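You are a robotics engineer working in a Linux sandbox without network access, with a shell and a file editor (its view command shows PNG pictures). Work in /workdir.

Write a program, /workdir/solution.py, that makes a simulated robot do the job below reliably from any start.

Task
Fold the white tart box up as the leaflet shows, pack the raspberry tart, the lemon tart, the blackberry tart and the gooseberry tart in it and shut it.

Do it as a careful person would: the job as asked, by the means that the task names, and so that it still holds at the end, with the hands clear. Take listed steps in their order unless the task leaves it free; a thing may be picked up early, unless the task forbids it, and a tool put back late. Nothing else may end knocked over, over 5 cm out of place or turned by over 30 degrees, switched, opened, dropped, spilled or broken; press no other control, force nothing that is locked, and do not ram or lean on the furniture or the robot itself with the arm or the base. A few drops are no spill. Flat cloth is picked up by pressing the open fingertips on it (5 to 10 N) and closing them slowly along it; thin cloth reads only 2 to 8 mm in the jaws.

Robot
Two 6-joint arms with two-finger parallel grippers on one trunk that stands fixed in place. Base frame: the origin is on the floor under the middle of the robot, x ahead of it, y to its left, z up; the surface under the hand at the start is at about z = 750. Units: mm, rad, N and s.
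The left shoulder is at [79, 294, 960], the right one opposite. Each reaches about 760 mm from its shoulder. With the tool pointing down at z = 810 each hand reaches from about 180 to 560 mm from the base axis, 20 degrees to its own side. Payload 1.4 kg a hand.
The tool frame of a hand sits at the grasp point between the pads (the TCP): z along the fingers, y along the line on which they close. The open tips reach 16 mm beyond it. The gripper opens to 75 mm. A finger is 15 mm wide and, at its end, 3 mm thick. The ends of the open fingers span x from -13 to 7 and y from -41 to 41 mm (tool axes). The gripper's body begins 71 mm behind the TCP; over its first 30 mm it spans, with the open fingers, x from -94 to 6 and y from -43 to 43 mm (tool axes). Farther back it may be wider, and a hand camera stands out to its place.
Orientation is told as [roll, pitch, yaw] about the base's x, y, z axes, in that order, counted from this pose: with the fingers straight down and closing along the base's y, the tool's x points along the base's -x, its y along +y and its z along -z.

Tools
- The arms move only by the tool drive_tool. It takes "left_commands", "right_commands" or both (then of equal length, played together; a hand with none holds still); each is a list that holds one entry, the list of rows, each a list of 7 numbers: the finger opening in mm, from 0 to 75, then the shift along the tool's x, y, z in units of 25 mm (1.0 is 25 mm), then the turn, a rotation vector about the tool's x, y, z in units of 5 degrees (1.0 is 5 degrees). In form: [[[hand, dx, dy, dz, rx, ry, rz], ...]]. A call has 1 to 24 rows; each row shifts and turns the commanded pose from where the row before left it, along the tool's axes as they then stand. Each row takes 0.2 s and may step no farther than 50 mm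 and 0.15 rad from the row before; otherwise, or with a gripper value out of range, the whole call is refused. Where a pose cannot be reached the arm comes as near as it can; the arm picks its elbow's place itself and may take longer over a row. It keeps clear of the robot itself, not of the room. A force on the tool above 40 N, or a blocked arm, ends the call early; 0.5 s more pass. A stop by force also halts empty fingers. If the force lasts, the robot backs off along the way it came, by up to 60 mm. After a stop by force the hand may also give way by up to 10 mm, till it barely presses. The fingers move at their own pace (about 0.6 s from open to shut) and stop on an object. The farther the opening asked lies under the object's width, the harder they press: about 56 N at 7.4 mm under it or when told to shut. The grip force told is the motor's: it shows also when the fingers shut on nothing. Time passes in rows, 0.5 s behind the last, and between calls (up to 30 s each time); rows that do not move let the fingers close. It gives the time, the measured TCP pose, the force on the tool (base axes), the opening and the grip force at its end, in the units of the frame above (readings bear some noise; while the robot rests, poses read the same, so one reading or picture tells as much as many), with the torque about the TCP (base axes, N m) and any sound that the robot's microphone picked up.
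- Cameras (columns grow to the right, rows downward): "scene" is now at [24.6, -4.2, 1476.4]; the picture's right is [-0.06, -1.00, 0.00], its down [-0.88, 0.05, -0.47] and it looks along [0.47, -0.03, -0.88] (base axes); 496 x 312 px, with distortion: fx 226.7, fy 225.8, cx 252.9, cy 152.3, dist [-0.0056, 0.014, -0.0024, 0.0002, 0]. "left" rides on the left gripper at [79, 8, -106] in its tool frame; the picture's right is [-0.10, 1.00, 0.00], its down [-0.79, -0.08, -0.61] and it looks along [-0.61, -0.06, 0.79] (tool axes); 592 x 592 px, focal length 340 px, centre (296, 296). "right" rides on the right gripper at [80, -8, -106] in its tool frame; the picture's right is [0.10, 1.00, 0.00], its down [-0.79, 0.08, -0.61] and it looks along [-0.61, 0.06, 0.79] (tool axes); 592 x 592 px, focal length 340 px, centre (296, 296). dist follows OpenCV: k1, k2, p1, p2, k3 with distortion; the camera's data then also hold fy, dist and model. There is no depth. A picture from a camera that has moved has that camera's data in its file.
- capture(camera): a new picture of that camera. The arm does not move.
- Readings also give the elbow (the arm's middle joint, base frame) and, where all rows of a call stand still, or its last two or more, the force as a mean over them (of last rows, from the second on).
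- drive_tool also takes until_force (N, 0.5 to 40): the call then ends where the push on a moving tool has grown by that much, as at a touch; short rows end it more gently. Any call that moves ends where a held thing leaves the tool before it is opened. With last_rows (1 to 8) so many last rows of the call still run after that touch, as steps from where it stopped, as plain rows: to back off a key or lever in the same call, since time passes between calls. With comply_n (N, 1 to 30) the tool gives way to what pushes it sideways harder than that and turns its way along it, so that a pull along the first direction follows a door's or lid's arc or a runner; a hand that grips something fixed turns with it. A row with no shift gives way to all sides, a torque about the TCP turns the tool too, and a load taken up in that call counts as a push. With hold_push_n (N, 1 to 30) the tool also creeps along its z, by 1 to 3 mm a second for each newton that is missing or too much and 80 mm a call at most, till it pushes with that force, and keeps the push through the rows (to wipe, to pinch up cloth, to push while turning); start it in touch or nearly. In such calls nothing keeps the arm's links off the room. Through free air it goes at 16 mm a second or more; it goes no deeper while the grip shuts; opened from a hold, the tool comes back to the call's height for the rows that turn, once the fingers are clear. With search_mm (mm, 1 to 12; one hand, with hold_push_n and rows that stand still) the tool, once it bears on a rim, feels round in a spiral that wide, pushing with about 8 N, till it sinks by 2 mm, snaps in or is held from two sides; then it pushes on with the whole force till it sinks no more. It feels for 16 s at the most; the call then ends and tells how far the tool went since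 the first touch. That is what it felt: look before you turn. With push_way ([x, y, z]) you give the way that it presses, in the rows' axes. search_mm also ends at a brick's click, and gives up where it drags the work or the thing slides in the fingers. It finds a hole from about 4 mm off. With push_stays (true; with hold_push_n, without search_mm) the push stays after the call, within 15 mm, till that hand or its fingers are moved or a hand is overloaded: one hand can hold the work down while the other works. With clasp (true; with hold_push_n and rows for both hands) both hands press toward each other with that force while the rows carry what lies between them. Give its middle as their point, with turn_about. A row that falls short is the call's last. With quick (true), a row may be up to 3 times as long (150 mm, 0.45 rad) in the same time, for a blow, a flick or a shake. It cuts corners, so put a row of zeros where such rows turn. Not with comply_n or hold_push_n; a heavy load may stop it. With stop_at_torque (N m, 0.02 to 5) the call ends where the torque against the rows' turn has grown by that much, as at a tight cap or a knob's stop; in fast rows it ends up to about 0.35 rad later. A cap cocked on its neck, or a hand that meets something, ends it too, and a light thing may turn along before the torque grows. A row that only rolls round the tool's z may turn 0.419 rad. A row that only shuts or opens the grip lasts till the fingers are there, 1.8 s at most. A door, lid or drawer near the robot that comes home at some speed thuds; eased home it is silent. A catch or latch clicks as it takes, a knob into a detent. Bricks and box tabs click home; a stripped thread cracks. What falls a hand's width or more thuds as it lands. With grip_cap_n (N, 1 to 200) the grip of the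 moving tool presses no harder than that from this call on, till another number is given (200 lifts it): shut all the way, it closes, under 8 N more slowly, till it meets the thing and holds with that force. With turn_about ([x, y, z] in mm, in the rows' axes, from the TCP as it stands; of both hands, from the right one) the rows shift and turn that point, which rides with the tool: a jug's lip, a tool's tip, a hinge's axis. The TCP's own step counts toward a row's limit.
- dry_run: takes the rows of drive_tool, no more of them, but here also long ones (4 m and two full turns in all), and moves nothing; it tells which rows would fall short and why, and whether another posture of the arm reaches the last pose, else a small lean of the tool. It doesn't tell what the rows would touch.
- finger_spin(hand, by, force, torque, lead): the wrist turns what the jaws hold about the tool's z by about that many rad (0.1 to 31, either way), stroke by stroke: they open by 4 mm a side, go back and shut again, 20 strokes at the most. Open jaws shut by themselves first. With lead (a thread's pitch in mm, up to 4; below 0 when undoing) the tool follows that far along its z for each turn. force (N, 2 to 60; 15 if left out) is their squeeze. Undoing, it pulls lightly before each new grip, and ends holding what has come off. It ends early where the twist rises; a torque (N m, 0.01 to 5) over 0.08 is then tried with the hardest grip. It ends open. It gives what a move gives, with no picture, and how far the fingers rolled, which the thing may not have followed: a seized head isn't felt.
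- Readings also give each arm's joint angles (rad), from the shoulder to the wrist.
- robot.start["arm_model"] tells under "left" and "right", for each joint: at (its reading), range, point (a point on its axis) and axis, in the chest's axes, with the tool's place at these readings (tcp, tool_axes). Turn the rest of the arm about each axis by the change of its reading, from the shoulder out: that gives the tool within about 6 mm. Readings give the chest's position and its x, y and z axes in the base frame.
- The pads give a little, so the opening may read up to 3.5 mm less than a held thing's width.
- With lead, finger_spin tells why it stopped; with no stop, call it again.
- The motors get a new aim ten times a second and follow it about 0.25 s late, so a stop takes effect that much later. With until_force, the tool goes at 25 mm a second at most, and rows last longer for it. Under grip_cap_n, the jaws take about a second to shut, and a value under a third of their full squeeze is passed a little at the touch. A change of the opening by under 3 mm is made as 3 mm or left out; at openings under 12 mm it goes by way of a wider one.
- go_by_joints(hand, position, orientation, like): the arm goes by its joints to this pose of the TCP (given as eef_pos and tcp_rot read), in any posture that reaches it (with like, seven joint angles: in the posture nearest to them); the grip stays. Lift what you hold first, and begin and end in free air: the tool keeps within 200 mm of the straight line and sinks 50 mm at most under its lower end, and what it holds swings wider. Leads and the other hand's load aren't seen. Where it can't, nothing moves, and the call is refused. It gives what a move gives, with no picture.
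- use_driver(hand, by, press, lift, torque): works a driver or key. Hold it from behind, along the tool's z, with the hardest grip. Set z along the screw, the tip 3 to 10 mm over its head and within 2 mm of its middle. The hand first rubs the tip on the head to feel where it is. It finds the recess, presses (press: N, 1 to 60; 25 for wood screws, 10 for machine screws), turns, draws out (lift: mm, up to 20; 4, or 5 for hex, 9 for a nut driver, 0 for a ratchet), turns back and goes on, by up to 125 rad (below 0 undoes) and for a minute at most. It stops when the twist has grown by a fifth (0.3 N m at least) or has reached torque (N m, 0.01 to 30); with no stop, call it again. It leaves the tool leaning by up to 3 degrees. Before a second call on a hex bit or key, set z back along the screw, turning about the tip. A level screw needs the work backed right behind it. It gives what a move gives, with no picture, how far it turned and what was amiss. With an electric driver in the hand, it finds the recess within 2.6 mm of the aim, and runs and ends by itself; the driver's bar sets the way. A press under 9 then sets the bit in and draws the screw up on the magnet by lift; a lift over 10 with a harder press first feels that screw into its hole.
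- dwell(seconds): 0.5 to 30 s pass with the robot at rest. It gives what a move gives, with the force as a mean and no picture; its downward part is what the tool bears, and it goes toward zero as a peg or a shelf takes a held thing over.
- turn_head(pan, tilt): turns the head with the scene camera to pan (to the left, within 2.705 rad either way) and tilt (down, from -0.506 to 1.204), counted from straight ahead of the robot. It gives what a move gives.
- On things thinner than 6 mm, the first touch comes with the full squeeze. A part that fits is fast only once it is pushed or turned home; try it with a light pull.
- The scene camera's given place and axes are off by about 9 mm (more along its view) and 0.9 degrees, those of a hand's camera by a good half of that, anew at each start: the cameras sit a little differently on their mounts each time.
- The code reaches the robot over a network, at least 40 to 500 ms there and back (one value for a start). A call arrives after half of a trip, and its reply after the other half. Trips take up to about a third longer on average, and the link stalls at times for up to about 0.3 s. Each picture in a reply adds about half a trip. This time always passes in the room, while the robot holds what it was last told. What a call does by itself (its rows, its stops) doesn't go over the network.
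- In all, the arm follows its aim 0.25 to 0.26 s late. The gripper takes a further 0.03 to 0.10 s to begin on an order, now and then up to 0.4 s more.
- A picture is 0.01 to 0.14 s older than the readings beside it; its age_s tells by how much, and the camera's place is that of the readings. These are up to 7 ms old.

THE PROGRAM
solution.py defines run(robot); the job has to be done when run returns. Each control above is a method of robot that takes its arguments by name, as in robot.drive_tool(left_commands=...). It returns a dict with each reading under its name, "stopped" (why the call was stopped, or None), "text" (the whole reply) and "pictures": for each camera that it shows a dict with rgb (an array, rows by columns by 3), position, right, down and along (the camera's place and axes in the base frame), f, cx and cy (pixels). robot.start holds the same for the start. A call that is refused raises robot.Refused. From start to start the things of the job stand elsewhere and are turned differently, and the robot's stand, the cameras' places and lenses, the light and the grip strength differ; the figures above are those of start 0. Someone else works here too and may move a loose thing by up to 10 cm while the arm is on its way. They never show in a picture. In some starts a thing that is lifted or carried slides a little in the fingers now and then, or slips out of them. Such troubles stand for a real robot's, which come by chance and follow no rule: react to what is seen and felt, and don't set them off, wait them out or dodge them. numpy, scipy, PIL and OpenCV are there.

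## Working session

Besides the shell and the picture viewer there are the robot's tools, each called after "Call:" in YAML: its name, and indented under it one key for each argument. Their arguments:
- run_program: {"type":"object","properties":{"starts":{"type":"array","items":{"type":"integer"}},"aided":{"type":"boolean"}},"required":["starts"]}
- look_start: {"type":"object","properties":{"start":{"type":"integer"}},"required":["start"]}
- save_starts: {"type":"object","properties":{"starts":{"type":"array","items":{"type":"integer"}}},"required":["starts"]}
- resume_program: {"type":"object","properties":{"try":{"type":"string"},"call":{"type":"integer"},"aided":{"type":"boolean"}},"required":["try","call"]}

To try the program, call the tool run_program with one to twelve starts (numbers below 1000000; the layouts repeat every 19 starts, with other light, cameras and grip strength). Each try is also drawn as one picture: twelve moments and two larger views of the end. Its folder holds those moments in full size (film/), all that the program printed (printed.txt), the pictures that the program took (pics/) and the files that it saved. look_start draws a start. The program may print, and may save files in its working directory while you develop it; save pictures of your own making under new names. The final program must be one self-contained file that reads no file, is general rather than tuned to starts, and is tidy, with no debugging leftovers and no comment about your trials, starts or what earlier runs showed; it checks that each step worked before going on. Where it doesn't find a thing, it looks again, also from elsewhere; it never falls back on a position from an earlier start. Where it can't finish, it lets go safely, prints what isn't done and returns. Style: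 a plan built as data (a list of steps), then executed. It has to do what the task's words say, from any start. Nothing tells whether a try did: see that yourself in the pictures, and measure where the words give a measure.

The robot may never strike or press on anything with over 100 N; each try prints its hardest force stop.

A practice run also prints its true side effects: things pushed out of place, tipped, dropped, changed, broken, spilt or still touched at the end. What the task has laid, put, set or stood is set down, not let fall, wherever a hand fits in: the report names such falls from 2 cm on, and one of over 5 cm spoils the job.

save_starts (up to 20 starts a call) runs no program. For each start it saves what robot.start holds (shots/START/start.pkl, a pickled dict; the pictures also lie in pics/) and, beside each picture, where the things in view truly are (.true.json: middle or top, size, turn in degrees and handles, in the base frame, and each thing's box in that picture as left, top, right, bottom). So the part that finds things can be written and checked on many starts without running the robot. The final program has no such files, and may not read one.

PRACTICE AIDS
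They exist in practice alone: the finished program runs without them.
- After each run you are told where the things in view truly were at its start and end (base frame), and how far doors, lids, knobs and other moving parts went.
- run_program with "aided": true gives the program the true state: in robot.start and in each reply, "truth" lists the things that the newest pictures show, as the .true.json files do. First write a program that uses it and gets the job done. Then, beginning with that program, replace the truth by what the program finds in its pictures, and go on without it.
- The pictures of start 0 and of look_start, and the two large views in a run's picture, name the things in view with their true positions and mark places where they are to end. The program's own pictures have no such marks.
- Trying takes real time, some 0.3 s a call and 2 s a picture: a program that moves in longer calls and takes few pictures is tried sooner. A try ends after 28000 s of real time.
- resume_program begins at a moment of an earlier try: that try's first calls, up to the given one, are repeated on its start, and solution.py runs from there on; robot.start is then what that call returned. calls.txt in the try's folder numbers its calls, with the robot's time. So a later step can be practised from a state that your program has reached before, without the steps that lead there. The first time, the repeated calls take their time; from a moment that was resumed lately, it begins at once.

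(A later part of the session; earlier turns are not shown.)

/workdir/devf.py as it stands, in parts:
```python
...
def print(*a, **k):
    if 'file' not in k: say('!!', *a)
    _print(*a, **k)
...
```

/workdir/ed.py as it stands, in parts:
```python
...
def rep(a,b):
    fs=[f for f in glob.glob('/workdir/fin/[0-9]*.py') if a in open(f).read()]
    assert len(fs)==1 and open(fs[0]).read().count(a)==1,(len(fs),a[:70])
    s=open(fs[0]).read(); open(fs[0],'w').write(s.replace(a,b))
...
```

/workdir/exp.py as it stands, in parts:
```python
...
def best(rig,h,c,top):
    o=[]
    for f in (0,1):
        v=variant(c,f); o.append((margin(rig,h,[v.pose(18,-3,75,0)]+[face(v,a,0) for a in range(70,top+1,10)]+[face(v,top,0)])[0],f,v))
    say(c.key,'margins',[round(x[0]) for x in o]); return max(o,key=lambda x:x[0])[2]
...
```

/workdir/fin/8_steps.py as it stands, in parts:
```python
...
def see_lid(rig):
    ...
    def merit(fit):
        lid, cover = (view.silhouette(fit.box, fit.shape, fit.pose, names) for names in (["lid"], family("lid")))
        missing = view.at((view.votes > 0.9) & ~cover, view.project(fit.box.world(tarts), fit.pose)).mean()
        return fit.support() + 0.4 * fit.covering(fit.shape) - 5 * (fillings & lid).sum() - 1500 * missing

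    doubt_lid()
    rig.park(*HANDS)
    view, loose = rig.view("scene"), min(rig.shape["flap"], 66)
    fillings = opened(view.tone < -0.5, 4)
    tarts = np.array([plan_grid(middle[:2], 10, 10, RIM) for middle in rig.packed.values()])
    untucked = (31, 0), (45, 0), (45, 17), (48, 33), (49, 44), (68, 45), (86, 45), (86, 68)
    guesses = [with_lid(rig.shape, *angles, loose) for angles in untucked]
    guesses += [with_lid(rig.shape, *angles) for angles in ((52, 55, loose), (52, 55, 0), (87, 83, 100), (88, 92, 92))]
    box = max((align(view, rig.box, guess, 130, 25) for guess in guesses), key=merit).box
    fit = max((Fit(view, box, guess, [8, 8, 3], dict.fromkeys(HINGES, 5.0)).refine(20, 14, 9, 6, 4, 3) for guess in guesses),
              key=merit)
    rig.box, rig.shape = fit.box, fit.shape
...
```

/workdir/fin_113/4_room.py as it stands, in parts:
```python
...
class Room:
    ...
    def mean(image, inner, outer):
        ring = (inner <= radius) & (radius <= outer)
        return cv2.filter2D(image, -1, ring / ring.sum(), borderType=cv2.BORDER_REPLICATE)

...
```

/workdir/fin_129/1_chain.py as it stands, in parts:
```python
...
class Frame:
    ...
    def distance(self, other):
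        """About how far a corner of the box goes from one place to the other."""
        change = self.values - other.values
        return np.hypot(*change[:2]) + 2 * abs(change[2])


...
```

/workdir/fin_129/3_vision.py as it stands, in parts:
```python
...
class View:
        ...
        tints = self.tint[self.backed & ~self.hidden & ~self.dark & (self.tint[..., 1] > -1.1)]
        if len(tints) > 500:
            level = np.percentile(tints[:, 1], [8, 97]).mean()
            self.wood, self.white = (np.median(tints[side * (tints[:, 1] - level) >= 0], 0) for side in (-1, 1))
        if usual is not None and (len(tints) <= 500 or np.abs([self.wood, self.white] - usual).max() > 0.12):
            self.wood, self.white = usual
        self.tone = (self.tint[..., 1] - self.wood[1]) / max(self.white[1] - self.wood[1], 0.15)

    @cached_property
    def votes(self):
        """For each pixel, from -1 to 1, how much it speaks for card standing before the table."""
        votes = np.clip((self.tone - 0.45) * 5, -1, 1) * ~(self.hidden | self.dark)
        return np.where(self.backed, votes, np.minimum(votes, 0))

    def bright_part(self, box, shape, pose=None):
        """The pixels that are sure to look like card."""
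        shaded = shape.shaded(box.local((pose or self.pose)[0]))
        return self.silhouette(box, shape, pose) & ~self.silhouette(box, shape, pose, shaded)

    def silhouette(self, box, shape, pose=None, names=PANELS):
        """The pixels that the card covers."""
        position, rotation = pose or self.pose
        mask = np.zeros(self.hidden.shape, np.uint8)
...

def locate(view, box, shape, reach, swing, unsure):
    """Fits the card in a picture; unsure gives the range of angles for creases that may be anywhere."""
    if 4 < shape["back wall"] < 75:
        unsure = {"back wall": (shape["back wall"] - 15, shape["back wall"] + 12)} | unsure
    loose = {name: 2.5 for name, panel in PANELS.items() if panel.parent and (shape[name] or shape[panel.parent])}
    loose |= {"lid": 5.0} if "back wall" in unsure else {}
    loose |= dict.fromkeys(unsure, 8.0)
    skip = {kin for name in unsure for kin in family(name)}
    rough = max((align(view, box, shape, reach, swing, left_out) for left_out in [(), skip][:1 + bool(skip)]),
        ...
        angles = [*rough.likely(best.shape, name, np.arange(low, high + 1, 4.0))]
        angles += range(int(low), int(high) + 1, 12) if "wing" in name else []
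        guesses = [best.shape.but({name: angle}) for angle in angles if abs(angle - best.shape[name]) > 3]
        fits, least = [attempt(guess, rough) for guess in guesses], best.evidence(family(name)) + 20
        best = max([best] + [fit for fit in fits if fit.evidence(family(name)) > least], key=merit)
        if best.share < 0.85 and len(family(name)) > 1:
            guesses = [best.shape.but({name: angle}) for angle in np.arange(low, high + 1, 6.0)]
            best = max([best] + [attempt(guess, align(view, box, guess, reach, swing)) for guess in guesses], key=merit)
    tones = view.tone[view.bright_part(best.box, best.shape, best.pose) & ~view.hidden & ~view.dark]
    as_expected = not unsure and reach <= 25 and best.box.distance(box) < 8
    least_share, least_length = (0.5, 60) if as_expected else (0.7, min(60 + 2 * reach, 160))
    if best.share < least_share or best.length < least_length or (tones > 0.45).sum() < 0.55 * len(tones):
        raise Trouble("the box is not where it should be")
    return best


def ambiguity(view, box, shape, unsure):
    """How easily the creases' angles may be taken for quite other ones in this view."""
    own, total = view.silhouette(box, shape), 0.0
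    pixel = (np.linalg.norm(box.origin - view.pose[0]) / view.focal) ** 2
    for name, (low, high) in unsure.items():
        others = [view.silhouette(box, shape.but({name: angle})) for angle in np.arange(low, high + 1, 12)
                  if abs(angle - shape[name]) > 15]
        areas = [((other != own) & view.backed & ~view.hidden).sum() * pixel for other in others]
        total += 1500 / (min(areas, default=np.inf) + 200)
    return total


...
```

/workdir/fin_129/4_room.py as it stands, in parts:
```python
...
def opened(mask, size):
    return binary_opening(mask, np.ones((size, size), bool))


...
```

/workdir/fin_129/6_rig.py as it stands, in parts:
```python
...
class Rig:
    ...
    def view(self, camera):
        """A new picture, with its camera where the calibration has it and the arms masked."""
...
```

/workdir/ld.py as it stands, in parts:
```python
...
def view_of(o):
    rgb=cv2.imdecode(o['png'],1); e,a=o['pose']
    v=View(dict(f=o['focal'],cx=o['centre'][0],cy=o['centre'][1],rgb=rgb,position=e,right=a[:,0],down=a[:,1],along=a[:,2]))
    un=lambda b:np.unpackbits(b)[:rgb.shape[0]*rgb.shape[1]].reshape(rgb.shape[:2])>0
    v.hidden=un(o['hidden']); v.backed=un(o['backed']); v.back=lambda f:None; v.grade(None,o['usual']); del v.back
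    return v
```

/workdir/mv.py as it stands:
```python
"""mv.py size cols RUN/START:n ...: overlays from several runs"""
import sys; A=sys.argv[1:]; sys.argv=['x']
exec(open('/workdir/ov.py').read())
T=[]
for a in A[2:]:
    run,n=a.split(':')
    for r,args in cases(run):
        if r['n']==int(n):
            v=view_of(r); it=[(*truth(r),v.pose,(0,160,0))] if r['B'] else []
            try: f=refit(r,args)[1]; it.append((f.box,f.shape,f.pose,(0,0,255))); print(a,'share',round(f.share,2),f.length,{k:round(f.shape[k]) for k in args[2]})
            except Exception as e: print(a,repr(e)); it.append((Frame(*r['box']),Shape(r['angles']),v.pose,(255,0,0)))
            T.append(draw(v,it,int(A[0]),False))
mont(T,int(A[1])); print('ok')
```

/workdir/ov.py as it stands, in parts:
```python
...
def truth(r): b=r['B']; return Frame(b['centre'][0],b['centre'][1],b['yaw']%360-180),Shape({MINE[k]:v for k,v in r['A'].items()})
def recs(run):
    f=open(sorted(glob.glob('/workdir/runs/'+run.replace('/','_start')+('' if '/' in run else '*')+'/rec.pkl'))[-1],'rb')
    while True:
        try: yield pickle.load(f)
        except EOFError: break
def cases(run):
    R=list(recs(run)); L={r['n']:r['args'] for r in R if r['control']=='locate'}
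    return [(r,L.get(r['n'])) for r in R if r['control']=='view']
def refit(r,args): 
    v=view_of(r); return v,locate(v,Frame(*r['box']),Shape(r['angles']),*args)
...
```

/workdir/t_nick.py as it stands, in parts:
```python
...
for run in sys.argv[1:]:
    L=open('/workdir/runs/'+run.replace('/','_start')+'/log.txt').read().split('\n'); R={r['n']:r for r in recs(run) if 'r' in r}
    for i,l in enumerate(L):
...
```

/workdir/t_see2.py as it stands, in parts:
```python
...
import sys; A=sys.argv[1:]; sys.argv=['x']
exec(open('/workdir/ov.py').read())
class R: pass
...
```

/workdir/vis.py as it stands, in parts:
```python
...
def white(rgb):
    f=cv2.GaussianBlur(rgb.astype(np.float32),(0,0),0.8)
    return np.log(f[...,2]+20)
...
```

```bash
cd /workdir; python3 mv.py 400 4 129/86:469 129/86:471 129/86:527 129/86:529 129/86:630 129/86:632 129/83:501 129/83:538; ./N 129/62 398 450 | grep -v "^\* choose" | sed 's/ FBe.*FL/ FL/; s/ FS.*FWg/ FWg/; s/ IW99//; s/ NBe.*NW/ NW/; s/ WT.*//' | cut -c1-110 | head -24; sed -n '440,524p' fin/8_steps.py
```

```text
129/86:469 Trouble('the box is not where it should be')
129/86:471 Trouble('the box is not where it should be')
129/86:527 Trouble('the box is not where it should be')
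129/86:529 Trouble('the box is not where it should be')
129/86:630 Trouble('the box is not where it should be')
129/86:632 Trouble('the box is not where it should be')
129/83:501 Trouble('the box is not where it should be')
129/83:538 Trouble('the box is not where it should be')
ok
= #398 hand r45 share0.99 len1356 moved[9,-1,-1] err[-16,-15,-2] cam[0,0,-1] NW=95/96
== 13 press the far wing in #398 t1235 B[438,-108,-11] BW31 FBe88 FFe90 FWg90 LID9 NW96
* best_place [422,-123,-13]->[422,-123,-13] hint(400, -110, -10) worth[20,20] space70
#399 r g[74,-209,154] e[1,-1,-1] w75 G0 F[-7,-2,-2]
= #400 hand r25 share0.93 len952 moved[0,1,-1] err[-15,-14,-2] cam[0,0,3]
#401 r g[74,-209,103] e[0,-2,-2] w75 G0 F[0,0,2]
#402 r g[74,-209,103] e[2,0,-2] w75 G0 F[-6,-2,-1]
#403 r g[74,-209,103] e[-2,-1,-3] w75 G0 F[6,2,-1]
#404 r g[74,-240,15] e[-4,-1,-1] w75 G0 F[0,0,3] B[435,-122,-11]z800 LID5
#405 r g[74,-240,5] e[-3,0,2] w74 G0 F[3,3,18] B[434,-127,-11]z810
!#407 stopped in row 5 (right hand): the force on the tool passed its limit at 42 N (the readings are from aft
#408 r g[50,-241,21] e[0,0,0] w42 G1 F[-6,2,12] FWg118
#409 r g[74,-240,9] e[5,0,-1] w75 G0 F[-4,-1,2] B[435,-125,-11]z808 FWg90 LID4
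#410 r g[80,-240,11] e[-15,-1,-2] w40 G2 F[2,2,5] B[435,-126,-11]z809 BW32
#411 r g[80,-240,11] e[-3,0,-1] w2 G55 F[3,1,0] B[435,-124,-12]z806 FWg98
#412 r g[80,-203,98] e[1,2,-3] w2 G55 F[-4,-3,1] B[442,-104,-12] BW31 FWg100 LID10
#413 r g[80,-203,98] e[-1,1,-2] w2 G55 F[-5,-4,2] B[442,-105,-13]
#414 r g[71,-168,139] e[1,0,-3] w40 G0 F[-3,-3,0] FWg90 LID9
#415 r g[0,-98,135] e[-2,-1,-2] w75 G0 F[2,0,-2]
= #416 hand r45 share0.99 len916 moved[2,3,-1] err[-17,-14,-2] cam[0,0,0]
* best_place [425,-119,-15]->[425,-119,-15] hint(400, -110, -10) worth[20,19] space67
#417 r g[74,-210,153] e[2,-1,-3] w75 G0 F[1,0,-3]
= #418 hand r25 share0.90 len1084 moved[0,-1,0] err[-17,-15,-2] cam[0,0,1]
#419 r g[74,-209,103] e[0,2,-2] w75 G0 F[-1,0,3]
    leave(rig, "right", grip.on(stages[3]), 30)
    rig.shape = rig.shape.but({name: rest_after(top)})
    rig.inspect({name: (0, max(rest_after(top), shape[name]) + 14)})


def bend_wing(rig, name):
    """Bends a wing as far as one hold allows; the near one needs two holds."""
    if name == "near wing" and rig.shape[name] < 48:
        fold_flap(rig, name, 116, (410, -170, 12))
    else:
        fold_flap(rig, name, 148, (410, -150, -70))


def laying_flat(shape, pinch):
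    """The way of open jaws that come down astride a wing and lay the lid on the table."""
    low, inner_tip, flat = pinch.pose(WING_PIN, 0, 75), pinch.pose(WING_PIN, 0, 0).tip, lid_laid_flat(shape)
    poses = [low.but(shift=blend(shape, flat, share).point("lid", inner_tip) - inner_tip) for share in (0, 0.4, 0.7, 1)]
    return [poses[0].but(shift=62 * EZ), poses[0].but(shift=12 * EZ)] + poses


def pressing(pinch, angle, press=12):
    """The jaws' way as they fold a wing flat. Its edge keeps sliding toward the finger's tip, or it would lock there."""
    overlaps = (62, 78, 90, 105, 122), (36, 38, 31.5, 23, 16)
    spans = [pinch.span(WING_PIN, now, np.interp(now, *overlaps)) for now in np.linspace(angle, 122, 7)]
    spans += [pinch.span(WING_PIN, now, 0, 26) for now in (137, 149, 161, 172)]
    return [pinch.pose(WING_PIN, max(roll, 3), width, press=press - 3 * (width < 44))
            for roll, width in [(3, 75), (spans[0][0], 75)] + spans]


def rocking_options(rig, grip):
    """Ways to raise the lid by its wing. With the lid flat the box rocks onto its back wall, and it may stay so."""
    standing, options = rig.shape.but({grip.name: 99}), []
    stages = [blend(lid_laid_flat(standing), standing, share) for share in np.linspace(0, 1, 5)]
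    for lean in range(-36, 37, 6):
        poses = [Grip(grip.name, grip.along, 10, lean, grip.flip).on(stage) for stage in stages]
        if stages[0].gap(poses[0].but(width=40).balls()[12:], [grip.name]) > 5:
            options.append(Option("right", abs(lean - grip.lean) / 6, poses + [poses[-1].back(55)]))
    return options


def press_wing(rig, name):
    """One finger pins the lid to the table; the other leads the wing nearly flat onto it, so that it stays in."""
    for least in (48, 70):
        if rig.shape[name] < least:
            bend_wing(rig, name)
    options, flat, angle = [], lid_laid_flat(rig.shape), min(rig.shape[name], 90)
    for grip in grips(name, (-25, 0, 25), range(-24, 25, 12)):
        pinch = Pinch(grip)
        poses = laying_flat(rig.shape, pinch)[:3] + pressing(pinch, angle - 4)
        gap = min(shape.gap(np.array([pose.balls()[12:] for pose in part]), [name]).min()
                  for shape, part in ((rig.shape, poses[:3]), (flat, poses[3:])))
        if gap > 3:
            options.append(Option("right", abs(grip.along) / 12 + abs(grip.lean) / 6 + max(0, 12 - gap) / 2, poses, pinch))
    hint, ground = (400, -110, -10), np.r_[BASE, [PANELS[name].hinge * [0.8, 1.1, 0]]]
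    rocks = rocking_options(rig, choose(rig, options, [Frame(*hint)]).detail.grip)
    arrange(rig, [options, rocks], hint, 0.01, ground)
    hand, _, poses, pinch = choose(rig, options)
    rocking = choose(rig, rocking_options(rig, pinch.grip)).poses
    rig.park(OTHER[hand])
    rig.travel(hand, poses[0])
    down = laying_flat(rig.expect_box(hand), pinch)
    rig.go(hand, *down[:2], speed=10, rest=1, cap=200)
    rig.settle(hand)
    low, unsure = down[-1].but(shift=6 * EZ), {}
    with suppress(Trouble):
        rig.go(hand, *down[2:-1], low.but(shift=6 * EZ), speed=8)
        free = rig.miss(hand)[2]
        rig.go(hand, down[-1], pressing(pinch, angle, 5)[0], speed=3, rest=2)
        higher = np.clip(rig.miss(hand)[2] - free - 1, -2, 7)
        path = [pose.but(shift=higher * EZ) for pose in pressing(pinch, angle - 4)]
        rig.go(hand, *path, speed=2, spin=2)
        rig.pause(7)
        angle, unsure = 97, {name: (0, 116)}
        rig.go(hand, *path[:0:-1], speed=4, spin=5)
    rig.go(hand, low, speed=4, spin=5)
    rig.go(hand, rocking[0].but(width=40), speed=8, spin=5)
    rig.go(hand, rocking[0].but(width=20), rocking[0], rest=3)
    rig.go(hand, *rocking[1:-1], speed=8, spin=4)
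    leave(rig, hand, rocking[-2])
    rig.shape = rig.shape.but({name: angle - 1})
    rig.inspect(unsure)


# ---------------------------------------------------------------- the tarts
```

View /workdir/v/a.png

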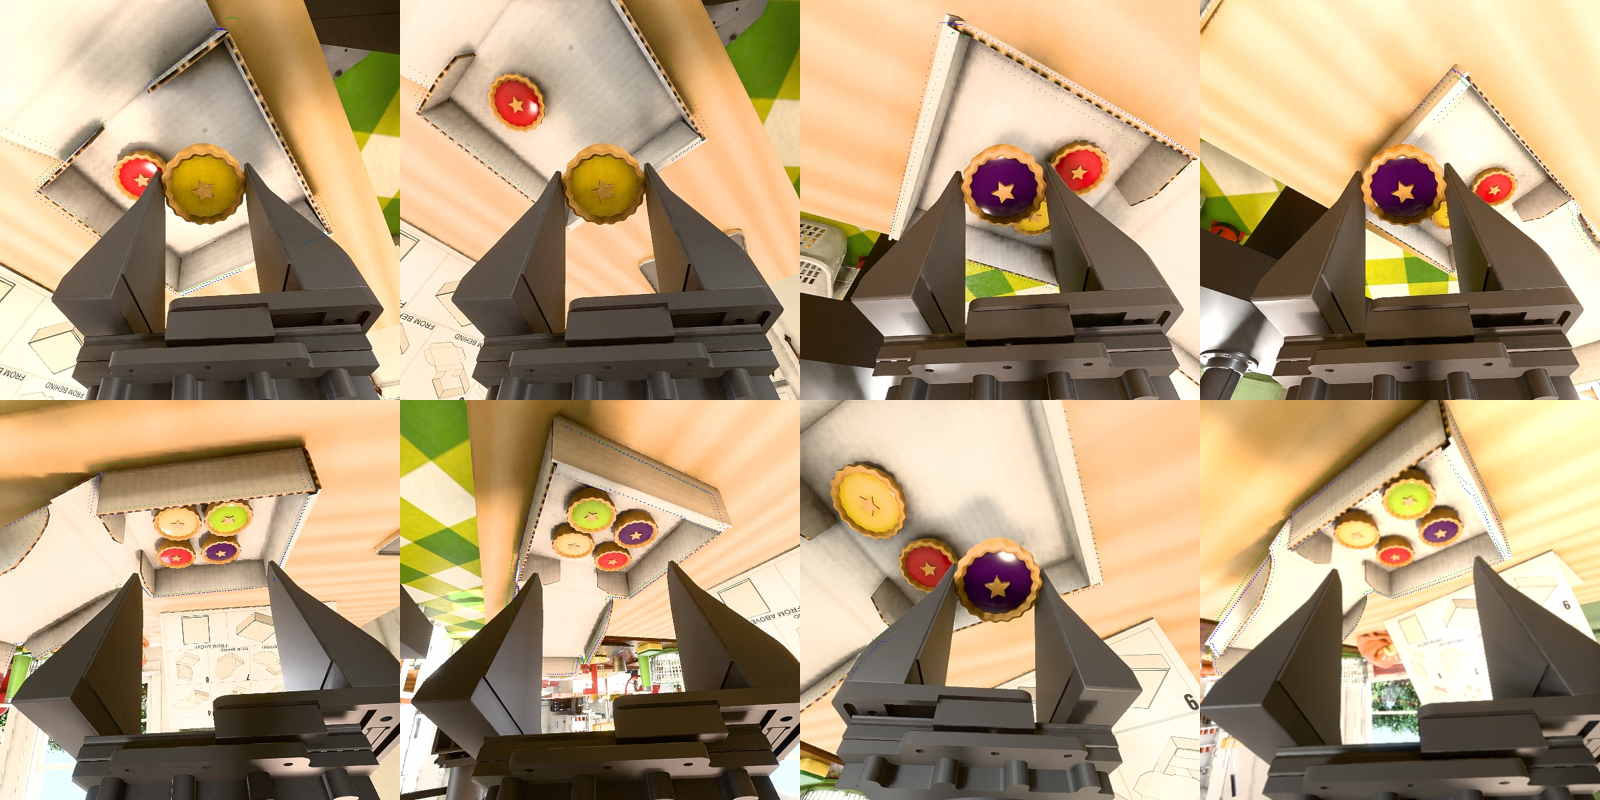

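```bash
cd /workdir; cat > t_why2.py <<'EOF'
import sys; A=sys.argv[1:]; sys.argv=['x']
exec(open('/workdir/ov.py').read())
src=open('/workdir/fin/3_vision.py').read(); src=src[src.index('def locate'):src.index('def ambiguity')]
src=src.replace("    as_expected =","    global LAST; LAST=(best,tones)\n    as_expected =")
exec(src)
import re
for run in A:
    log=open('/workdir/runs/'+run.replace('/','_start')+'/log.txt').read(); bad={int(n) for n in re.findall(r'\? #(\d+) locate failed',log)}
    for r,args in cases(run):
        if r['n'] in bad:
            try: v,f=refit(r,args); ok='ok'
            except Trouble: ok='FAIL'; v=view_of(r)
            f,t=LAST; tb=truth(r)[0]
            print(run,r['n'],'step',r['step'],r['camera'][0],'r',args[0],ok,'share %.2f len %d tone %.2f n %d'%(f.share,f.length,(t>0.45).mean() if len(t) else -1,len(t)),'neg %.2f'%((t<-0.5).mean() if len(t) else -1),'moved',np.round(f.box.values-r['box']),'w',np.round([v.wood[1],v.white[1]],2).tolist(),np.round(r['usual'][:,1],2).tolist() if r['usual'] is not None else '',flush=True)
EOF
python3 t_why2.py $(ls -d runs/129_* | sed 's/runs\///; s/_start/\//')
```

```text
129/58 423 step 14 r r 25 FAIL share 0.40 len 112 tone 0.31 n 4698 neg 0.00 moved [-10.  18.   1.] w [-0.5099999904632568, -0.1599999964237213] [-0.5099999904632568, -0.1599999964237213]
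129/58 564 step 20 l r 45 FAIL share 0.86 len 740 tone 0.53 n 34040 neg 0.24 moved [ -1. -21.   1.] w [-0.49000000953674316, -0.1599999964237213] [-0.49000000953674316, -0.1599999964237213]
129/74 588 step 21 r r 45 FAIL share 0.85 len 708 tone 0.38 n 66734 neg 0.03 moved [-0. -5. -1.] w [-0.6399999856948853, -0.09000000357627869] [-0.6399999856948853, -0.09000000357627869]
129/74 590 step 21 r r 45 FAIL share 0.63 len 544 tone 0.72 n 68926 neg 0.00 moved [ 2.  2. -0.] w [-0.6399999856948853, -0.09000000357627869] [-0.6399999856948853, -0.09000000357627869]
129/83 501 step 18 r r 15 FAIL share 0.68 len 164 tone 0.86 n 115102 neg 0.11 moved [-1.  1. -0.] w [-0.4699999988079071, -0.1899999976158142] [-0.41999998688697815, -0.11999999731779099]
129/83 538 step 20 l r 45 FAIL share 0.93 len 960 tone 0.54 n 48227 neg 0.20 moved [-2. -5.  0.] w [-0.41999998688697815, -0.11999999731779099] [-0.41999998688697815, -0.11999999731779099]
129/86 469 step 17 l r 15 FAIL share 0.78 len 484 tone 0.46 n 87256 neg 0.04 moved [ 0.  1. -0.] w [-0.27000001072883606, -0.09000000357627869] [-0.27000001072883606, -0.09000000357627869]
129/86 471 step 17 l r 110 FAIL share 0.77 len 200 tone 0.45 n 75990 neg 0.09 moved [ 4.  5. -0.] w [-0.27000001072883606, -0.09000000357627869] [-0.27000001072883606, -0.09000000357627869]
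129/86 501 step 17 l r 15 FAIL share 0.75 len 500 tone 0.52 n 88749 neg 0.05 moved [ 1.  1. -1.] w [-0.27000001072883606, -0.09000000357627869] [-0.27000001072883606, -0.09000000357627869]
129/86 527 step 18 l r 15 FAIL share 0.88 len 328 tone 0.34 n 66256 neg 0.11 moved [ 1. -2. -1.] w [-0.27000001072883606, -0.09000000357627869] [-0.27000001072883606, -0.09000000357627869]
129/86 529 step 18 l r 110 FAIL share 0.96 len 292 tone 0.51 n 30073 neg 0.23 moved [  3. -16.   0.] w [-0.27000001072883606, -0.09000000357627869] [-0.27000001072883606, -0.09000000357627869]
129/86 560 step 18 l r 15 FAIL share 0.90 len 420 tone 0.48 n 65784 neg 0.10 moved [-0. -2. -1.] w [-0.27000001072883606, -0.09000000357627869] [-0.27000001072883606, -0.09000000357627869]
129/86 589 step 19 l r 15 FAIL share 0.91 len 520 tone 0.35 n 53002 neg 0.07 moved [-4. -3. -1.] w [-0.27000001072883606, -0.09000000357627869] [-0.27000001072883606, -0.09000000357627869]
129/86 591 step 19 l r 110 FAIL share 0.77 len 248 tone 0.39 n 23526 neg 0.12 moved [  2. -17.  -1.] w [-0.27000001072883606, -0.09000000357627869] [-0.27000001072883606, -0.09000000357627869]
129/86 630 step 20 l r 45 FAIL share 0.73 len 416 tone 0.40 n 62432 neg 0.20 moved [-1.  5. -1.] w [-0.27000001072883606, -0.09000000357627869] [-0.27000001072883606, -0.09000000357627869]
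129/86 632 step 20 l r 45 FAIL share 0.74 len 528 tone 0.26 n 30757 neg 0.29 moved [  2. -32.   1.] w [-0.27000001072883606, -0.09000000357627869] [-0.27000001072883606, -0.09000000357627869]
129/91 294 step 9 r r 25 FAIL share 1.00 len 108 tone 1.00 n 17247 neg 0.00 moved [-1.  3.  0.] w [-0.5199999809265137, -0.2199999988079071] [-0.5299999713897705, -0.14000000059604645]
```

```bash
cd /workdir; python3 - <<'EOF'
from ed import *
rep('''    tones = view.tone[view.bright_part(best.box, best.shape, best.pose) & ~view.hidden & ~view.dark]
    as_expected = not unsure and reach <= 25 and best.box.distance(box) < 8
    least_share, least_length = (0.5, 60) if as_expected else (0.7, min(60 + 2 * reach, 160))
    if best.share < least_share or best.length < least_length or (tones > 0.45).sum() < 0.55 * len(tones):
''','''    tones = view.tone[view.bright_part(best.box, best.shape, best.pose) & ~view.hidden & ~view.dark & ~view.vivid]
    in_place = best.box.distance(box) < 8
    as_expected = in_place and reach <= (15 if unsure else 25)
    least_share, least_length = (0.5, 60) if as_expected else (0.7, min(60 + 2 * reach, 160))
    least_card = (0.35 if in_place else 0.5) * len(tones)
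    if best.share < least_share or best.length < least_length or (tones > 0.45).sum() < least_card:
''')
rep('''    @cached_property
    def votes(self):''','''    @cached_property
    def vivid(self):
        """The pixels that have far more colour than the wood, as pastry and most fillings do."""
        return self.tone < -0.5

    @cached_property
    def votes(self):''')
rep("fillings = opened(view.tone < -0.5, 4)","fillings = opened(view.vivid, 4)")
EOF
cat fin/1_chain.py; cat fin/4_room.py; sed -n 1,39p fin/5_arm.py
```

```text
"""Folds the tart box as its leaflet shows, packs the four tarts in it and shuts the lid. Units: mm, N, s."""
import re
from collections import namedtuple
from contextlib import suppress
from copy import copy
from functools import cached_property
from itertools import product

import cv2
import numpy as np
from scipy.ndimage import binary_dilation, binary_opening, distance_transform_edt, map_coordinates, label
from scipy.optimize import least_squares, linear_sum_assignment
from scipy.spatial.transform import Rotation

HANDS = ("left", "right")
OTHER = {"left": "right", "right": "left"}
TABLE = 750.0
CARD = 3.0
DOWN = np.diag([-1.0, 1.0, -1.0])
TIP = np.array([1.0, 0.0, 16.0])
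CAMERA = np.array([79.0, 0.0, -122.0])
EX, EY, EZ = np.eye(3)


class Trouble(Exception):
    """Something has not gone as it should."""


# ---------------------------------------------------------------- poses and kinematics


def turn(vector):
    """The rotation matrix of a rotation vector."""
    x, y, z = vector
    angle = np.sqrt(x * x + y * y + z * z)
    if angle < 1e-9:
        return np.eye(3)
    k = np.array([[0, -z, y], [z, 0, -x], [-y, x, 0]]) / angle
    return np.eye(3) + np.sin(angle) * k + (1 - np.cos(angle)) * k @ k


def about(axis, degrees):
    return turn(np.asarray(axis, float) * np.radians(degrees))


def rotvec(matrix):
    return Rotation.from_matrix(matrix).as_rotvec()


def orthonormal(matrix):
    u, _, vt = np.linalg.svd(matrix)
    return u @ vt


def sin(degrees):
    return np.sin(np.radians(degrees))


def cos(degrees):
    return np.cos(np.radians(degrees))


def attitude(yaw, lean=0.0):
    """A hand that points down. At yaw 0 it closes along Y with its camera at -X; lean lowers the camera's side."""
    return about(EZ, yaw) @ about(EY, -lean) @ DOWN


def hand_balls(width):
    """The hand as balls (x, y, z, radius) in the tool frame."""
    finger = [(1, 1, 12, 4), (-3, 2, 0, 7), (-1, 4, -16, 7), (-16, 4, -14, 8), (-2, 6, -34, 9), (-22, 7, -32, 10),
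              (-38, 7, -36, 9), (-3, 10, -54, 10), (-28, 10, -54, 12), (-56, 10, -54, 11), (-84, 10, -60, 11)]
    balls = [(x, side * (y + width / 2), z, radius) for x, y, z, radius in finger for side in (-1, 1)]
    balls += [(x, y, -80, 17) for x in (-10, -44, -78) for y in (-28, 0, 28)]
    balls += [(-44, 0, z, 31) for z in (-112, -140, -168)] + [(15, 0, -122, 9), (45, 0, -120, 9), (79, 0, -112, 21)]
    return np.array(balls, float)


def placed(balls, position, rotation):
    """Balls of the tool frame for a TCP pose, or for many."""
    centres = balls[..., :3] @ np.swapaxes(rotation, -1, -2) + position[..., None, :]
    return np.concatenate([centres, np.broadcast_to(balls[..., 3:], centres[..., :1].shape)], -1)


def gap_between(a, b):
    """The least distance between two sets of balls."""
    apart = np.linalg.norm(a[..., :, None, :3] - b[..., None, :, :3], axis=-1)
    return (apart - a[..., :, None, 3] - b[..., None, :, 3]).min((-1, -2))


class Frame:
    """A place on the table: x, y and the turn in degrees."""

    def __init__(self, x, y, yaw):
        self.values = np.array([x, y, yaw], float)
        self.origin, self.rotation = np.array([x, y, TABLE]), about(EZ, yaw)

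    def world(self, points):
        return np.asarray(points, float) @ self.rotation.T + self.origin

    def local(self, points):
        return (np.asarray(points, float) - self.origin) @ self.rotation

    def distance(self, other):
        """About how far a corner of the box goes from one place to the other."""
        change = self.values - other.values
        return np.hypot(*change[:2]) + 2 * abs(change[2])


WORLD = Frame(0, 0, 0)


class Pose:
    """The middle of the finger tips, the hand's rotation, its opening and the force that it pushes with."""

    def __init__(self, tip, rotation, width=0.0, push=(0, 0, 0)):
        self.tip, self.rotation = np.array(tip, float), rotation
        self.width, self.push = float(width), np.array(push, float)

    def but(self, tip=None, width=None, push=None, shift=(0, 0, 0)):
        return Pose(np.add(self.tip if tip is None else tip, shift), self.rotation,
                    self.width if width is None else width, self.push if push is None else push)

    def back(self, length):
        """The same pose, drawn back along the fingers."""
        return self.but(shift=-length * self.rotation[:, 2])

    def toward(self, other, share):
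        rotation = self.rotation @ turn(rotvec(self.rotation.T @ other.rotation) * share)
        return Pose(self.tip + (other.tip - self.tip) * share, rotation,
                    self.width + (other.width - self.width) * share, self.push + (other.push - self.push) * share)

    def seen_from(self, frame, own):
        """This pose of the frame own, told in another frame."""
        change = frame.rotation.T @ own.rotation
        return Pose(frame.local(own.world(self.tip)), change @ self.rotation, self.width, change @ self.push)

    def balls(self):
        """The hand, and the wrist whichever way it is bent."""
        balls = np.r_[hand_balls(self.width + 3), [(-44, 0, -168, 48)]]
        return placed(balls, self.tip - self.rotation @ TIP, self.rotation)


def read_pose(reply, hand):
    rotation = Rotation.from_euler("xyz", reply[hand + "_tcp_rot"]).as_matrix() @ DOWN
    return np.array(reply[hand + "_eef_pos"], float), rotation


class Chain:
    """The kinematics of one arm as its motors read it."""

    JOINTS = [0, 1, 3, 4, 5, 6]
    # The give of each joint in rad per N m: in its motor, which the readings show, and behind it, which they don't.
    GIVE = np.array([1 / 300] * 3 + [1 / 11] * 3)
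    HIDDEN_GIVE = np.array([0.0012, 0.0012, 0.0016, 0.0065, 0.0065, 0.0065])
    # How far friction lets each joint trail its command.
    FRICTION = np.array([0.0005, 0.003, 0.003, 0.008, 0.009, 0.009])

    def __init__(self, start, hand):
        model = start["arm_model"][hand]
        axes, origin = np.array(start["chest axes"]).T, np.array(start["chest position"])
        self.at = np.array(model["at"])[self.JOINTS]
        self.limits = np.array(model["range"])[self.JOINTS]
        self.limits[2, 0] = 0.4
        self.points = np.array(model["point"])[self.JOINTS] @ axes.T + origin
        self.axes = np.array(model["axis"])[self.JOINTS] @ axes.T
        self.axes /= np.linalg.norm(self.axes, axis=1)[:, None]
        self.skews = np.cross(np.eye(3), self.axes[:, None])
        self.tcp = axes @ np.array(model["tcp"]) + origin
        self.tool = orthonormal(axes @ np.array(model["tool_axes"]).T)

    def forward(self, q):
        """TCP position and rotation, and each joint's point and axis, for one posture or many."""
        angles = (q - self.at)[..., None, None]
        turns = np.eye(3) + np.sin(angles) * self.skews + (1 - np.cos(angles)) * (self.skews @ self.skews)
        rotation, shift = np.eye(3), np.zeros(3)
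        points, axes = np.empty(q.shape + (3,)), np.empty(q.shape + (3,))
        for i in range(6):
            points[..., i, :], axes[..., i, :] = rotation @ self.points[i] + shift, rotation @ self.axes[i]
            rotation = rotation @ turns[..., i, :, :]
            shift = points[..., i, :] - rotation @ self.points[i]
        return rotation @ self.tcp + shift, rotation @ self.tool, points, axes

    def step(self, q, to):
        """The TCP's shift and turn from one posture to another, in the tool's axes."""
        (start, end), (axes, rotation) = self.forward(np.array([q, to]))[:2]
        return np.r_[(end - start) @ axes, rotvec(axes.T @ rotation)]

    def inverse(self, position, rotation, q):
        """The joint angles near q for a TCP pose, or None."""
        q = np.array(q, float)
        for _ in range(25):
            p, r, points, axes = self.forward(q)
            miss = np.r_[(position - p) / 200, rotvec(rotation @ r.T)]
            if np.abs(miss).max() < 2e-4:
                return q
            jac = np.r_[np.cross(axes, p - points).T / 200, axes.T]
            step = np.linalg.solve(jac.T @ jac + 1e-4 * np.eye(6), jac.T @ miss)
            q += step * min(1.0, 0.5 / np.abs(step).max())
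            q[2] = max(q[2], 0.3)
        return None

    def postures(self, positions, rotations):
        """The joint angles for many TCP poses at once, in closed form."""
        tcp, tool, points, axes = self.forward(np.zeros(6))
        side = axes[0, 2]
        centre = np.array([points[5, 0], points[0, 1], points[5, 2]])
        upper, fore, last = points[2] - points[1], points[3] - points[2], centre[2] - points[3, 2]
        wrist = positions + rotations @ (tool.T @ (centre - tcp))
        out = wrist - points[0]
        azimuth = np.arctan2(out[..., 1], out[..., 0])
        c, s = np.cos(azimuth)[..., None], np.sin(azimuth)[..., None]
        ahead, up = c * rotations[..., 0, :] + s * rotations[..., 1, :], rotations[..., 2, :]
        sideways = side * (c * rotations[..., 1, :] - s * rotations[..., 0, :])
        pitch = np.arctan2(ahead[..., 2], up[..., 2]) % (2 * np.pi)
        roll = np.arctan2(up[..., 0] * np.sin(pitch) - ahead[..., 0] * np.cos(pitch),
                          ahead[..., 1] * np.cos(pitch) - up[..., 1] * np.sin(pitch))
        roll = (np.pi - side * (np.pi / 2 + roll)) % (2 * np.pi) - np.pi
        far = np.hypot(out[..., 0], out[..., 1]) - last * np.sin(pitch) - (points[1, 0] - points[0, 0])
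        high = wrist[..., 2] - last * np.cos(pitch) - points[1, 2]
        a, b = np.hypot(upper[0], upper[2]), np.hypot(fore[0], fore[2])
        bend = np.arccos(np.clip((far ** 2 + high ** 2 - a * a - b * b) / (2 * a * b), -1, 1))
        shoulder = np.arctan2(far, high) - np.arctan2(b * np.sin(bend), a + b * np.cos(bend))
        elbow = bend - np.arctan2(fore[0], fore[2])
        swing = np.arccos(np.clip(sideways[..., 2], -1, 1))
        return np.stack([azimuth * side, shoulder, elbow, pitch - shoulder - elbow, swing, roll], -1)

    def room(self, q):
        """How far the joints are from their nearest stop, or from the stretched elbow."""
        return np.minimum(q - self.limits[:, 0], self.limits[:, 1] - q).min(-1)

    def effort(self, q, push):
        """The joints' torques with which the finger tips push with this force."""
        position, rotation, points, axes = self.forward(q)
        return np.cross(axes, position + rotation @ TIP - points) @ push / 1000

    def weight(self, q):
        """The torque of the links' weight on each joint."""
        _, rotation, points, axes = self.forward(q)
        centres = [points[1:3].mean(0), points[2:4].mean(0), points[4], points[5] + rotation[:, 2] * 45]
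        torque = np.zeros(6)
        for centre, mass, last in zip(centres, (1.5, 1.0, 0.8, 0.75), (2, 3, 4, 6)):
            arm = centre - points[:last]
            torque[:last] += mass * 9.81e-3 * (arm[:, 0] * axes[:last, 1] - arm[:, 1] * axes[:last, 0])
        return torque
TART_RADIUS, RIM, SHEET = 26.5, 21.5, 85.0  # A tart's radius and top, and half of the baking sheet's side.


def plan_grid(centre, reach, step, height):
    """A square of level points; the first index goes along x."""
    span = spread_of(reach, step)
    x, y = np.meshgrid(centre[0] + span, centre[1] + span, indexing="ij")
    return np.dstack([x, y, np.full(x.shape, float(height))])


def opened(mask, size):
    return binary_opening(mask, np.ones((size, size), bool))


def large(mask, cells):
    """Those patches of a mask that have at least so many cells."""
    patches = label(mask)[0]
    return mask & (np.bincount(patches.ravel())[patches] >= cells)


def best_run(votes, inside):
    """The ends of that stretch round an index whose votes sum highest."""
    total = np.r_[0, np.cumsum(votes)]
    return total[:inside].argmin(), inside + total[inside:].argmax()


def peak(scores):
    return np.unravel_index(scores.argmax(), scores.shape)


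def lay_out(view, points):
    """A picture's logarithm at level points, and its edges as complex numbers that turn twice as fast as they do."""
    columns, rows = np.moveaxis(view.project(points).astype(np.float32), -1, 0)
    image = cv2.GaussianBlur(np.log(cv2.remap(view.rgb, columns, rows, cv2.INTER_LINEAR) + np.float32(25)), (0, 0), 0.7)
    slopes = np.gradient(image, axis=0) + 1j * np.gradient(image, axis=1)
    return image, (slopes ** 2).sum(2) / ((np.abs(slopes) ** 2).sum(2) + 0.004) * view.shows(points)


def match(edges, pattern):
    """How well the edges round each point follow a pattern, up to 1."""
    pattern = pattern / abs(pattern).sum()
    return cv2.filter2D(edges.real, -1, pattern.real) + cv2.filter2D(edges.imag, -1, pattern.imag)


class Room:
    """A map of the table top and of what stands on it besides the box."""

    STEP = 5.0
    GROUND = plan_grid((400, -100), 750, STEP, TABLE)

    def __init__(self, view, box, shape):
        pixels, seen = view.project(self.GROUND), view.shows(self.GROUND, border=8)
        card = self.card = view.at(binary_dilation(view.silhouette(box, shape), np.ones((7, 7), bool)), pixels)
        green, blue = np.moveaxis(view.at(view.tint, pixels) - view.wood, -1, 0)
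        contrast = view.white - view.wood
        plain = (np.abs(green - blue * contrast[0] / contrast[1]) < 0.1) & (blue > -0.45) & ~view.at(view.dark, pixels)
        glaring = view.at(view.rgb[..., 0], pixels) > 248
        pale = cv2.medianBlur(blue, 5) / max(contrast[1], 0.15)
        wood = opened(seen & plain & (pale < 0.42), 4)
        sheen = opened(seen & (plain & (pale < 0.68) | glaring & (pale > 0) & (pale < 0.8)), 4)
        votes = np.select([~seen | card, wood, plain], [0.05, 1.0, -0.25], -1.0)
        row, column = self.cells(box.origin)
        right, left = best_run(np.where(sheen & (votes < 0), 0.3, votes)[row - 20:row + 60].sum(0), column)
        front = best_run(votes[:, right:left].sum(1), row)[0]
        table = np.zeros(wood.shape, bool)
        table[front:, right:left] = True
        self.depth = (distance_transform_edt(table) - distance_transform_edt(~table)) * self.STEP
        self.things, pallid = (opened(seen & ~part & ~card & (self.depth > 15), 6) for part in (sheen, wood))
        self.bare, self.obstacles = table & ~pallid & (self.GROUND[..., 0] < 800), []

    def find_sheet(self, view, last):
        """The place of the square baking sheet near its last one, by the edges of its rim."""
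        points, offsets = plan_grid(last.origin, 250, 2.0, TABLE + 8), plan_grid((0, 0), 124, 2.0, 0) @ [1, 1j, 0]
        edges, best, top = lay_out(view, points)[1] * (~self.card & (self.depth > 8))[self.cells(points)], last, 0.33
        for yaw in range(0, 90, 2):
            turned = offsets * np.exp(-1j * np.radians(yaw))
            x, y = abs(turned.real), abs(turned.imag)
            rim = np.clip(1 - abs(np.maximum(x, y) - SHEET + 2) / 4, 0, 1) * np.sign(x - y)
            scores = match(edges, rim * np.exp(2j * np.radians(yaw))) * (np.linalg.norm(points - last.origin, axis=-1) < 130)
            if scores.max() > top:
                best, top = Frame(*points[peak(scores)][:2], yaw), scores.max()
        return best

    def sort_things(self, sheet, tarts):
        """Takes the baking sheet, the tarts and what lies about them as low, and all else as tall."""
        low = np.abs(sheet.local(self.GROUND)[..., :2]).max(-1) < SHEET + 3
        for tart in tarts:
            low |= np.linalg.norm(self.GROUND[..., :2] - tart[:2], axis=-1) < TART_RADIUS + 3
        low |= self.things & (distance_transform_edt(~low) * self.STEP < 60)
        self.bare &= ~low
        self.obstacles = [(distance_transform_edt(~part) * self.STEP, TABLE + height)
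                          for part, height in ((low, 25), (large(self.things & ~low, 600), 280)) if part.any()]

    def cells(self, points):
        cells = (points[..., :2] - self.GROUND[0, 0, :2]) / self.STEP + 0.5
        return tuple(np.moveaxis(np.clip(cells, 0, len(self.GROUND) - 1).astype(int), -1, 0))

    def is_wood(self, points):
        return self.bare[self.cells(points)]

    def gap(self, balls):
        """How far balls are from the things on the table."""
        gaps, cells = np.full(balls.shape[:-1], 200.0), self.cells(balls)
        for chart, top in self.obstacles:
            gaps = np.minimum(gaps, np.hypot(chart[cells], np.maximum(balls[..., 2] - top, 0)) - balls[..., 3])
        return gaps.min(-1)


# Each filling's green and blue against red, counted from the white card's, and its darkness; how far they may vary.
FILLINGS = {"raspberry": ((-0.9, -1.0, 0), (0.17, 0.15, 0.15)), "lemon": ((-0.16, -0.8, -0.05), (0.055, 0.3, 0.15)),
            "blackberry": ((-0.47, -0.28, 0.45), (0.14, 0.14, 0.2)), "gooseberry": ((0.06, -0.85, 0.05), (0.055, 0.25, 0.2))}
Disc = namedtuple("Disc", "roundness middle tint")


def find_discs(view, centre, reach, height, least):
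    """Things of a tart's size at this height that are at least so round, by the edges of their filling and rim."""
    points, offsets = plan_grid(centre, reach + 40, 1.0, height), plan_grid((0, 0), 28, 1.0, 0) @ [1, 1j, 0]
    (image, edges), seen = lay_out(view, points), view.shows(points)
    rings = np.interp(abs(offsets), (18.5, 20.7, 22.5, 24, 26, 28), (0, 1, 0, 0, 0.7, 0))
    roundness = match(edges, rings * np.exp(2j * np.angle(offsets)))
    roundness *= seen & (np.linalg.norm(points[..., :2] - centre[:2], axis=-1) < reach)
    light, discs = image.max(2), []
    while len(discs) < 20 and roundness.max() > least:
        middle = points[peak(roundness)]
        radius = np.linalg.norm(points - middle, axis=-1)
        filling, ground = seen & (radius < 16), (29 < radius) & (radius < 38)
        tint = np.maximum(view.at(view.tint, view.project(points[filling])) - view.white, -1.1).mean(0)
        darkness = np.clip(1.2 * (np.median(light[ground]) - light[filling].mean()), -0.1, 0.6)
        discs.append(Disc(roundness.max(), middle, np.r_[tint, darkness]))
        roundness[radius < 45] = 0
    return discs


def likeness(disc, name):
    """How much a spot looks like this tart, whose colour may be faded by glare; above zero it may be it."""
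    tint, spread = np.array(FILLINGS[name])
    shares = np.linspace(0.3, 1, 8)
    misses = np.linalg.norm((disc.tint - tint * np.c_[shares, shares, np.sqrt(shares)]) / spread, axis=1) + 1.5 * (1 - shares)
    return min(disc.roundness, 0.42) - 0.1 - 0.06 * misses.min()


def name_tarts(discs, last):
    """Shares the tarts' names out among the spots by their colour and by where they were last; gives their middles."""
    worths = np.zeros((len(FILLINGS), len(discs) + len(FILLINGS)))
    for (i, name), (k, disc) in product(enumerate(FILLINGS), enumerate(discs)):
        worths[i, k] = likeness(disc, name) - np.interp(np.linalg.norm((disc.middle - last[name])[:2]), (65, 130, 220), (0, 0.13, 0.35))
    return {name: discs[k].middle for name, k in zip(FILLINGS, linear_sum_assignment(-worths)[1]) if k < len(discs)}
# ---------------------------------------------------------------- the arms


class Arm:
    """One arm: its command, and the errors between what its motors read and where it truly is."""

    # Joint offsets, sag of three joints per N m, turn and shift of the camera on its mount.
    PRIOR = np.r_[np.zeros(6), 0.0012, 0.0016, 0.0065, np.zeros(6)]
    SPREAD = np.r_[np.full(6, 0.035), 0.0007, 0.0007, 0.002, np.full(3, 0.007), np.full(3, 4.0)]
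    TIP_CORNER = np.array([5.9, 1.7, 15.7])

    def __init__(self, start, hand):
        self.hand, self.chain, self.errors = hand, Chain(start, hand), self.PRIOR.copy()
        (position, rotation), (eye, axes) = read_pose(start, hand), View(start["pictures"][hand]).pose
        self.mount = rotation.T @ (eye - position), rotation.T @ axes
        self.sightings, self.tips = [], None
        self.offset, self.cap, self.holding = np.zeros(3), 200, False
        self.take_over(start, start[hand + "_width"])

    def take_over(self, reply, width):
        """Goes on from where the hand is."""
        self.q = self.sent = self.joints(reply)
        self.lead, self.trim, self.goal = np.zeros(6), np.zeros(3), self.pose_at(self.q, width)

    def joints(self, reply):
        q = np.array(reply[self.hand + "_joint angles"])[Chain.JOINTS]
        exact = self.chain.inverse(*read_pose(reply, self.hand), q)
        return q if exact is None else exact

    def bend(self, weight, errors):
        return errors[:6] + np.r_[0, errors[6:9], 0, 0] * weight

    def true_pose(self, q):
        return self.chain.forward(q + self.bend(self.chain.weight(q), self.errors))[:2]

    def pose_at(self, q, width):
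        position, rotation = self.true_pose(q)
        return Pose(WORLD.local(position + rotation @ TIP), rotation, width)
```

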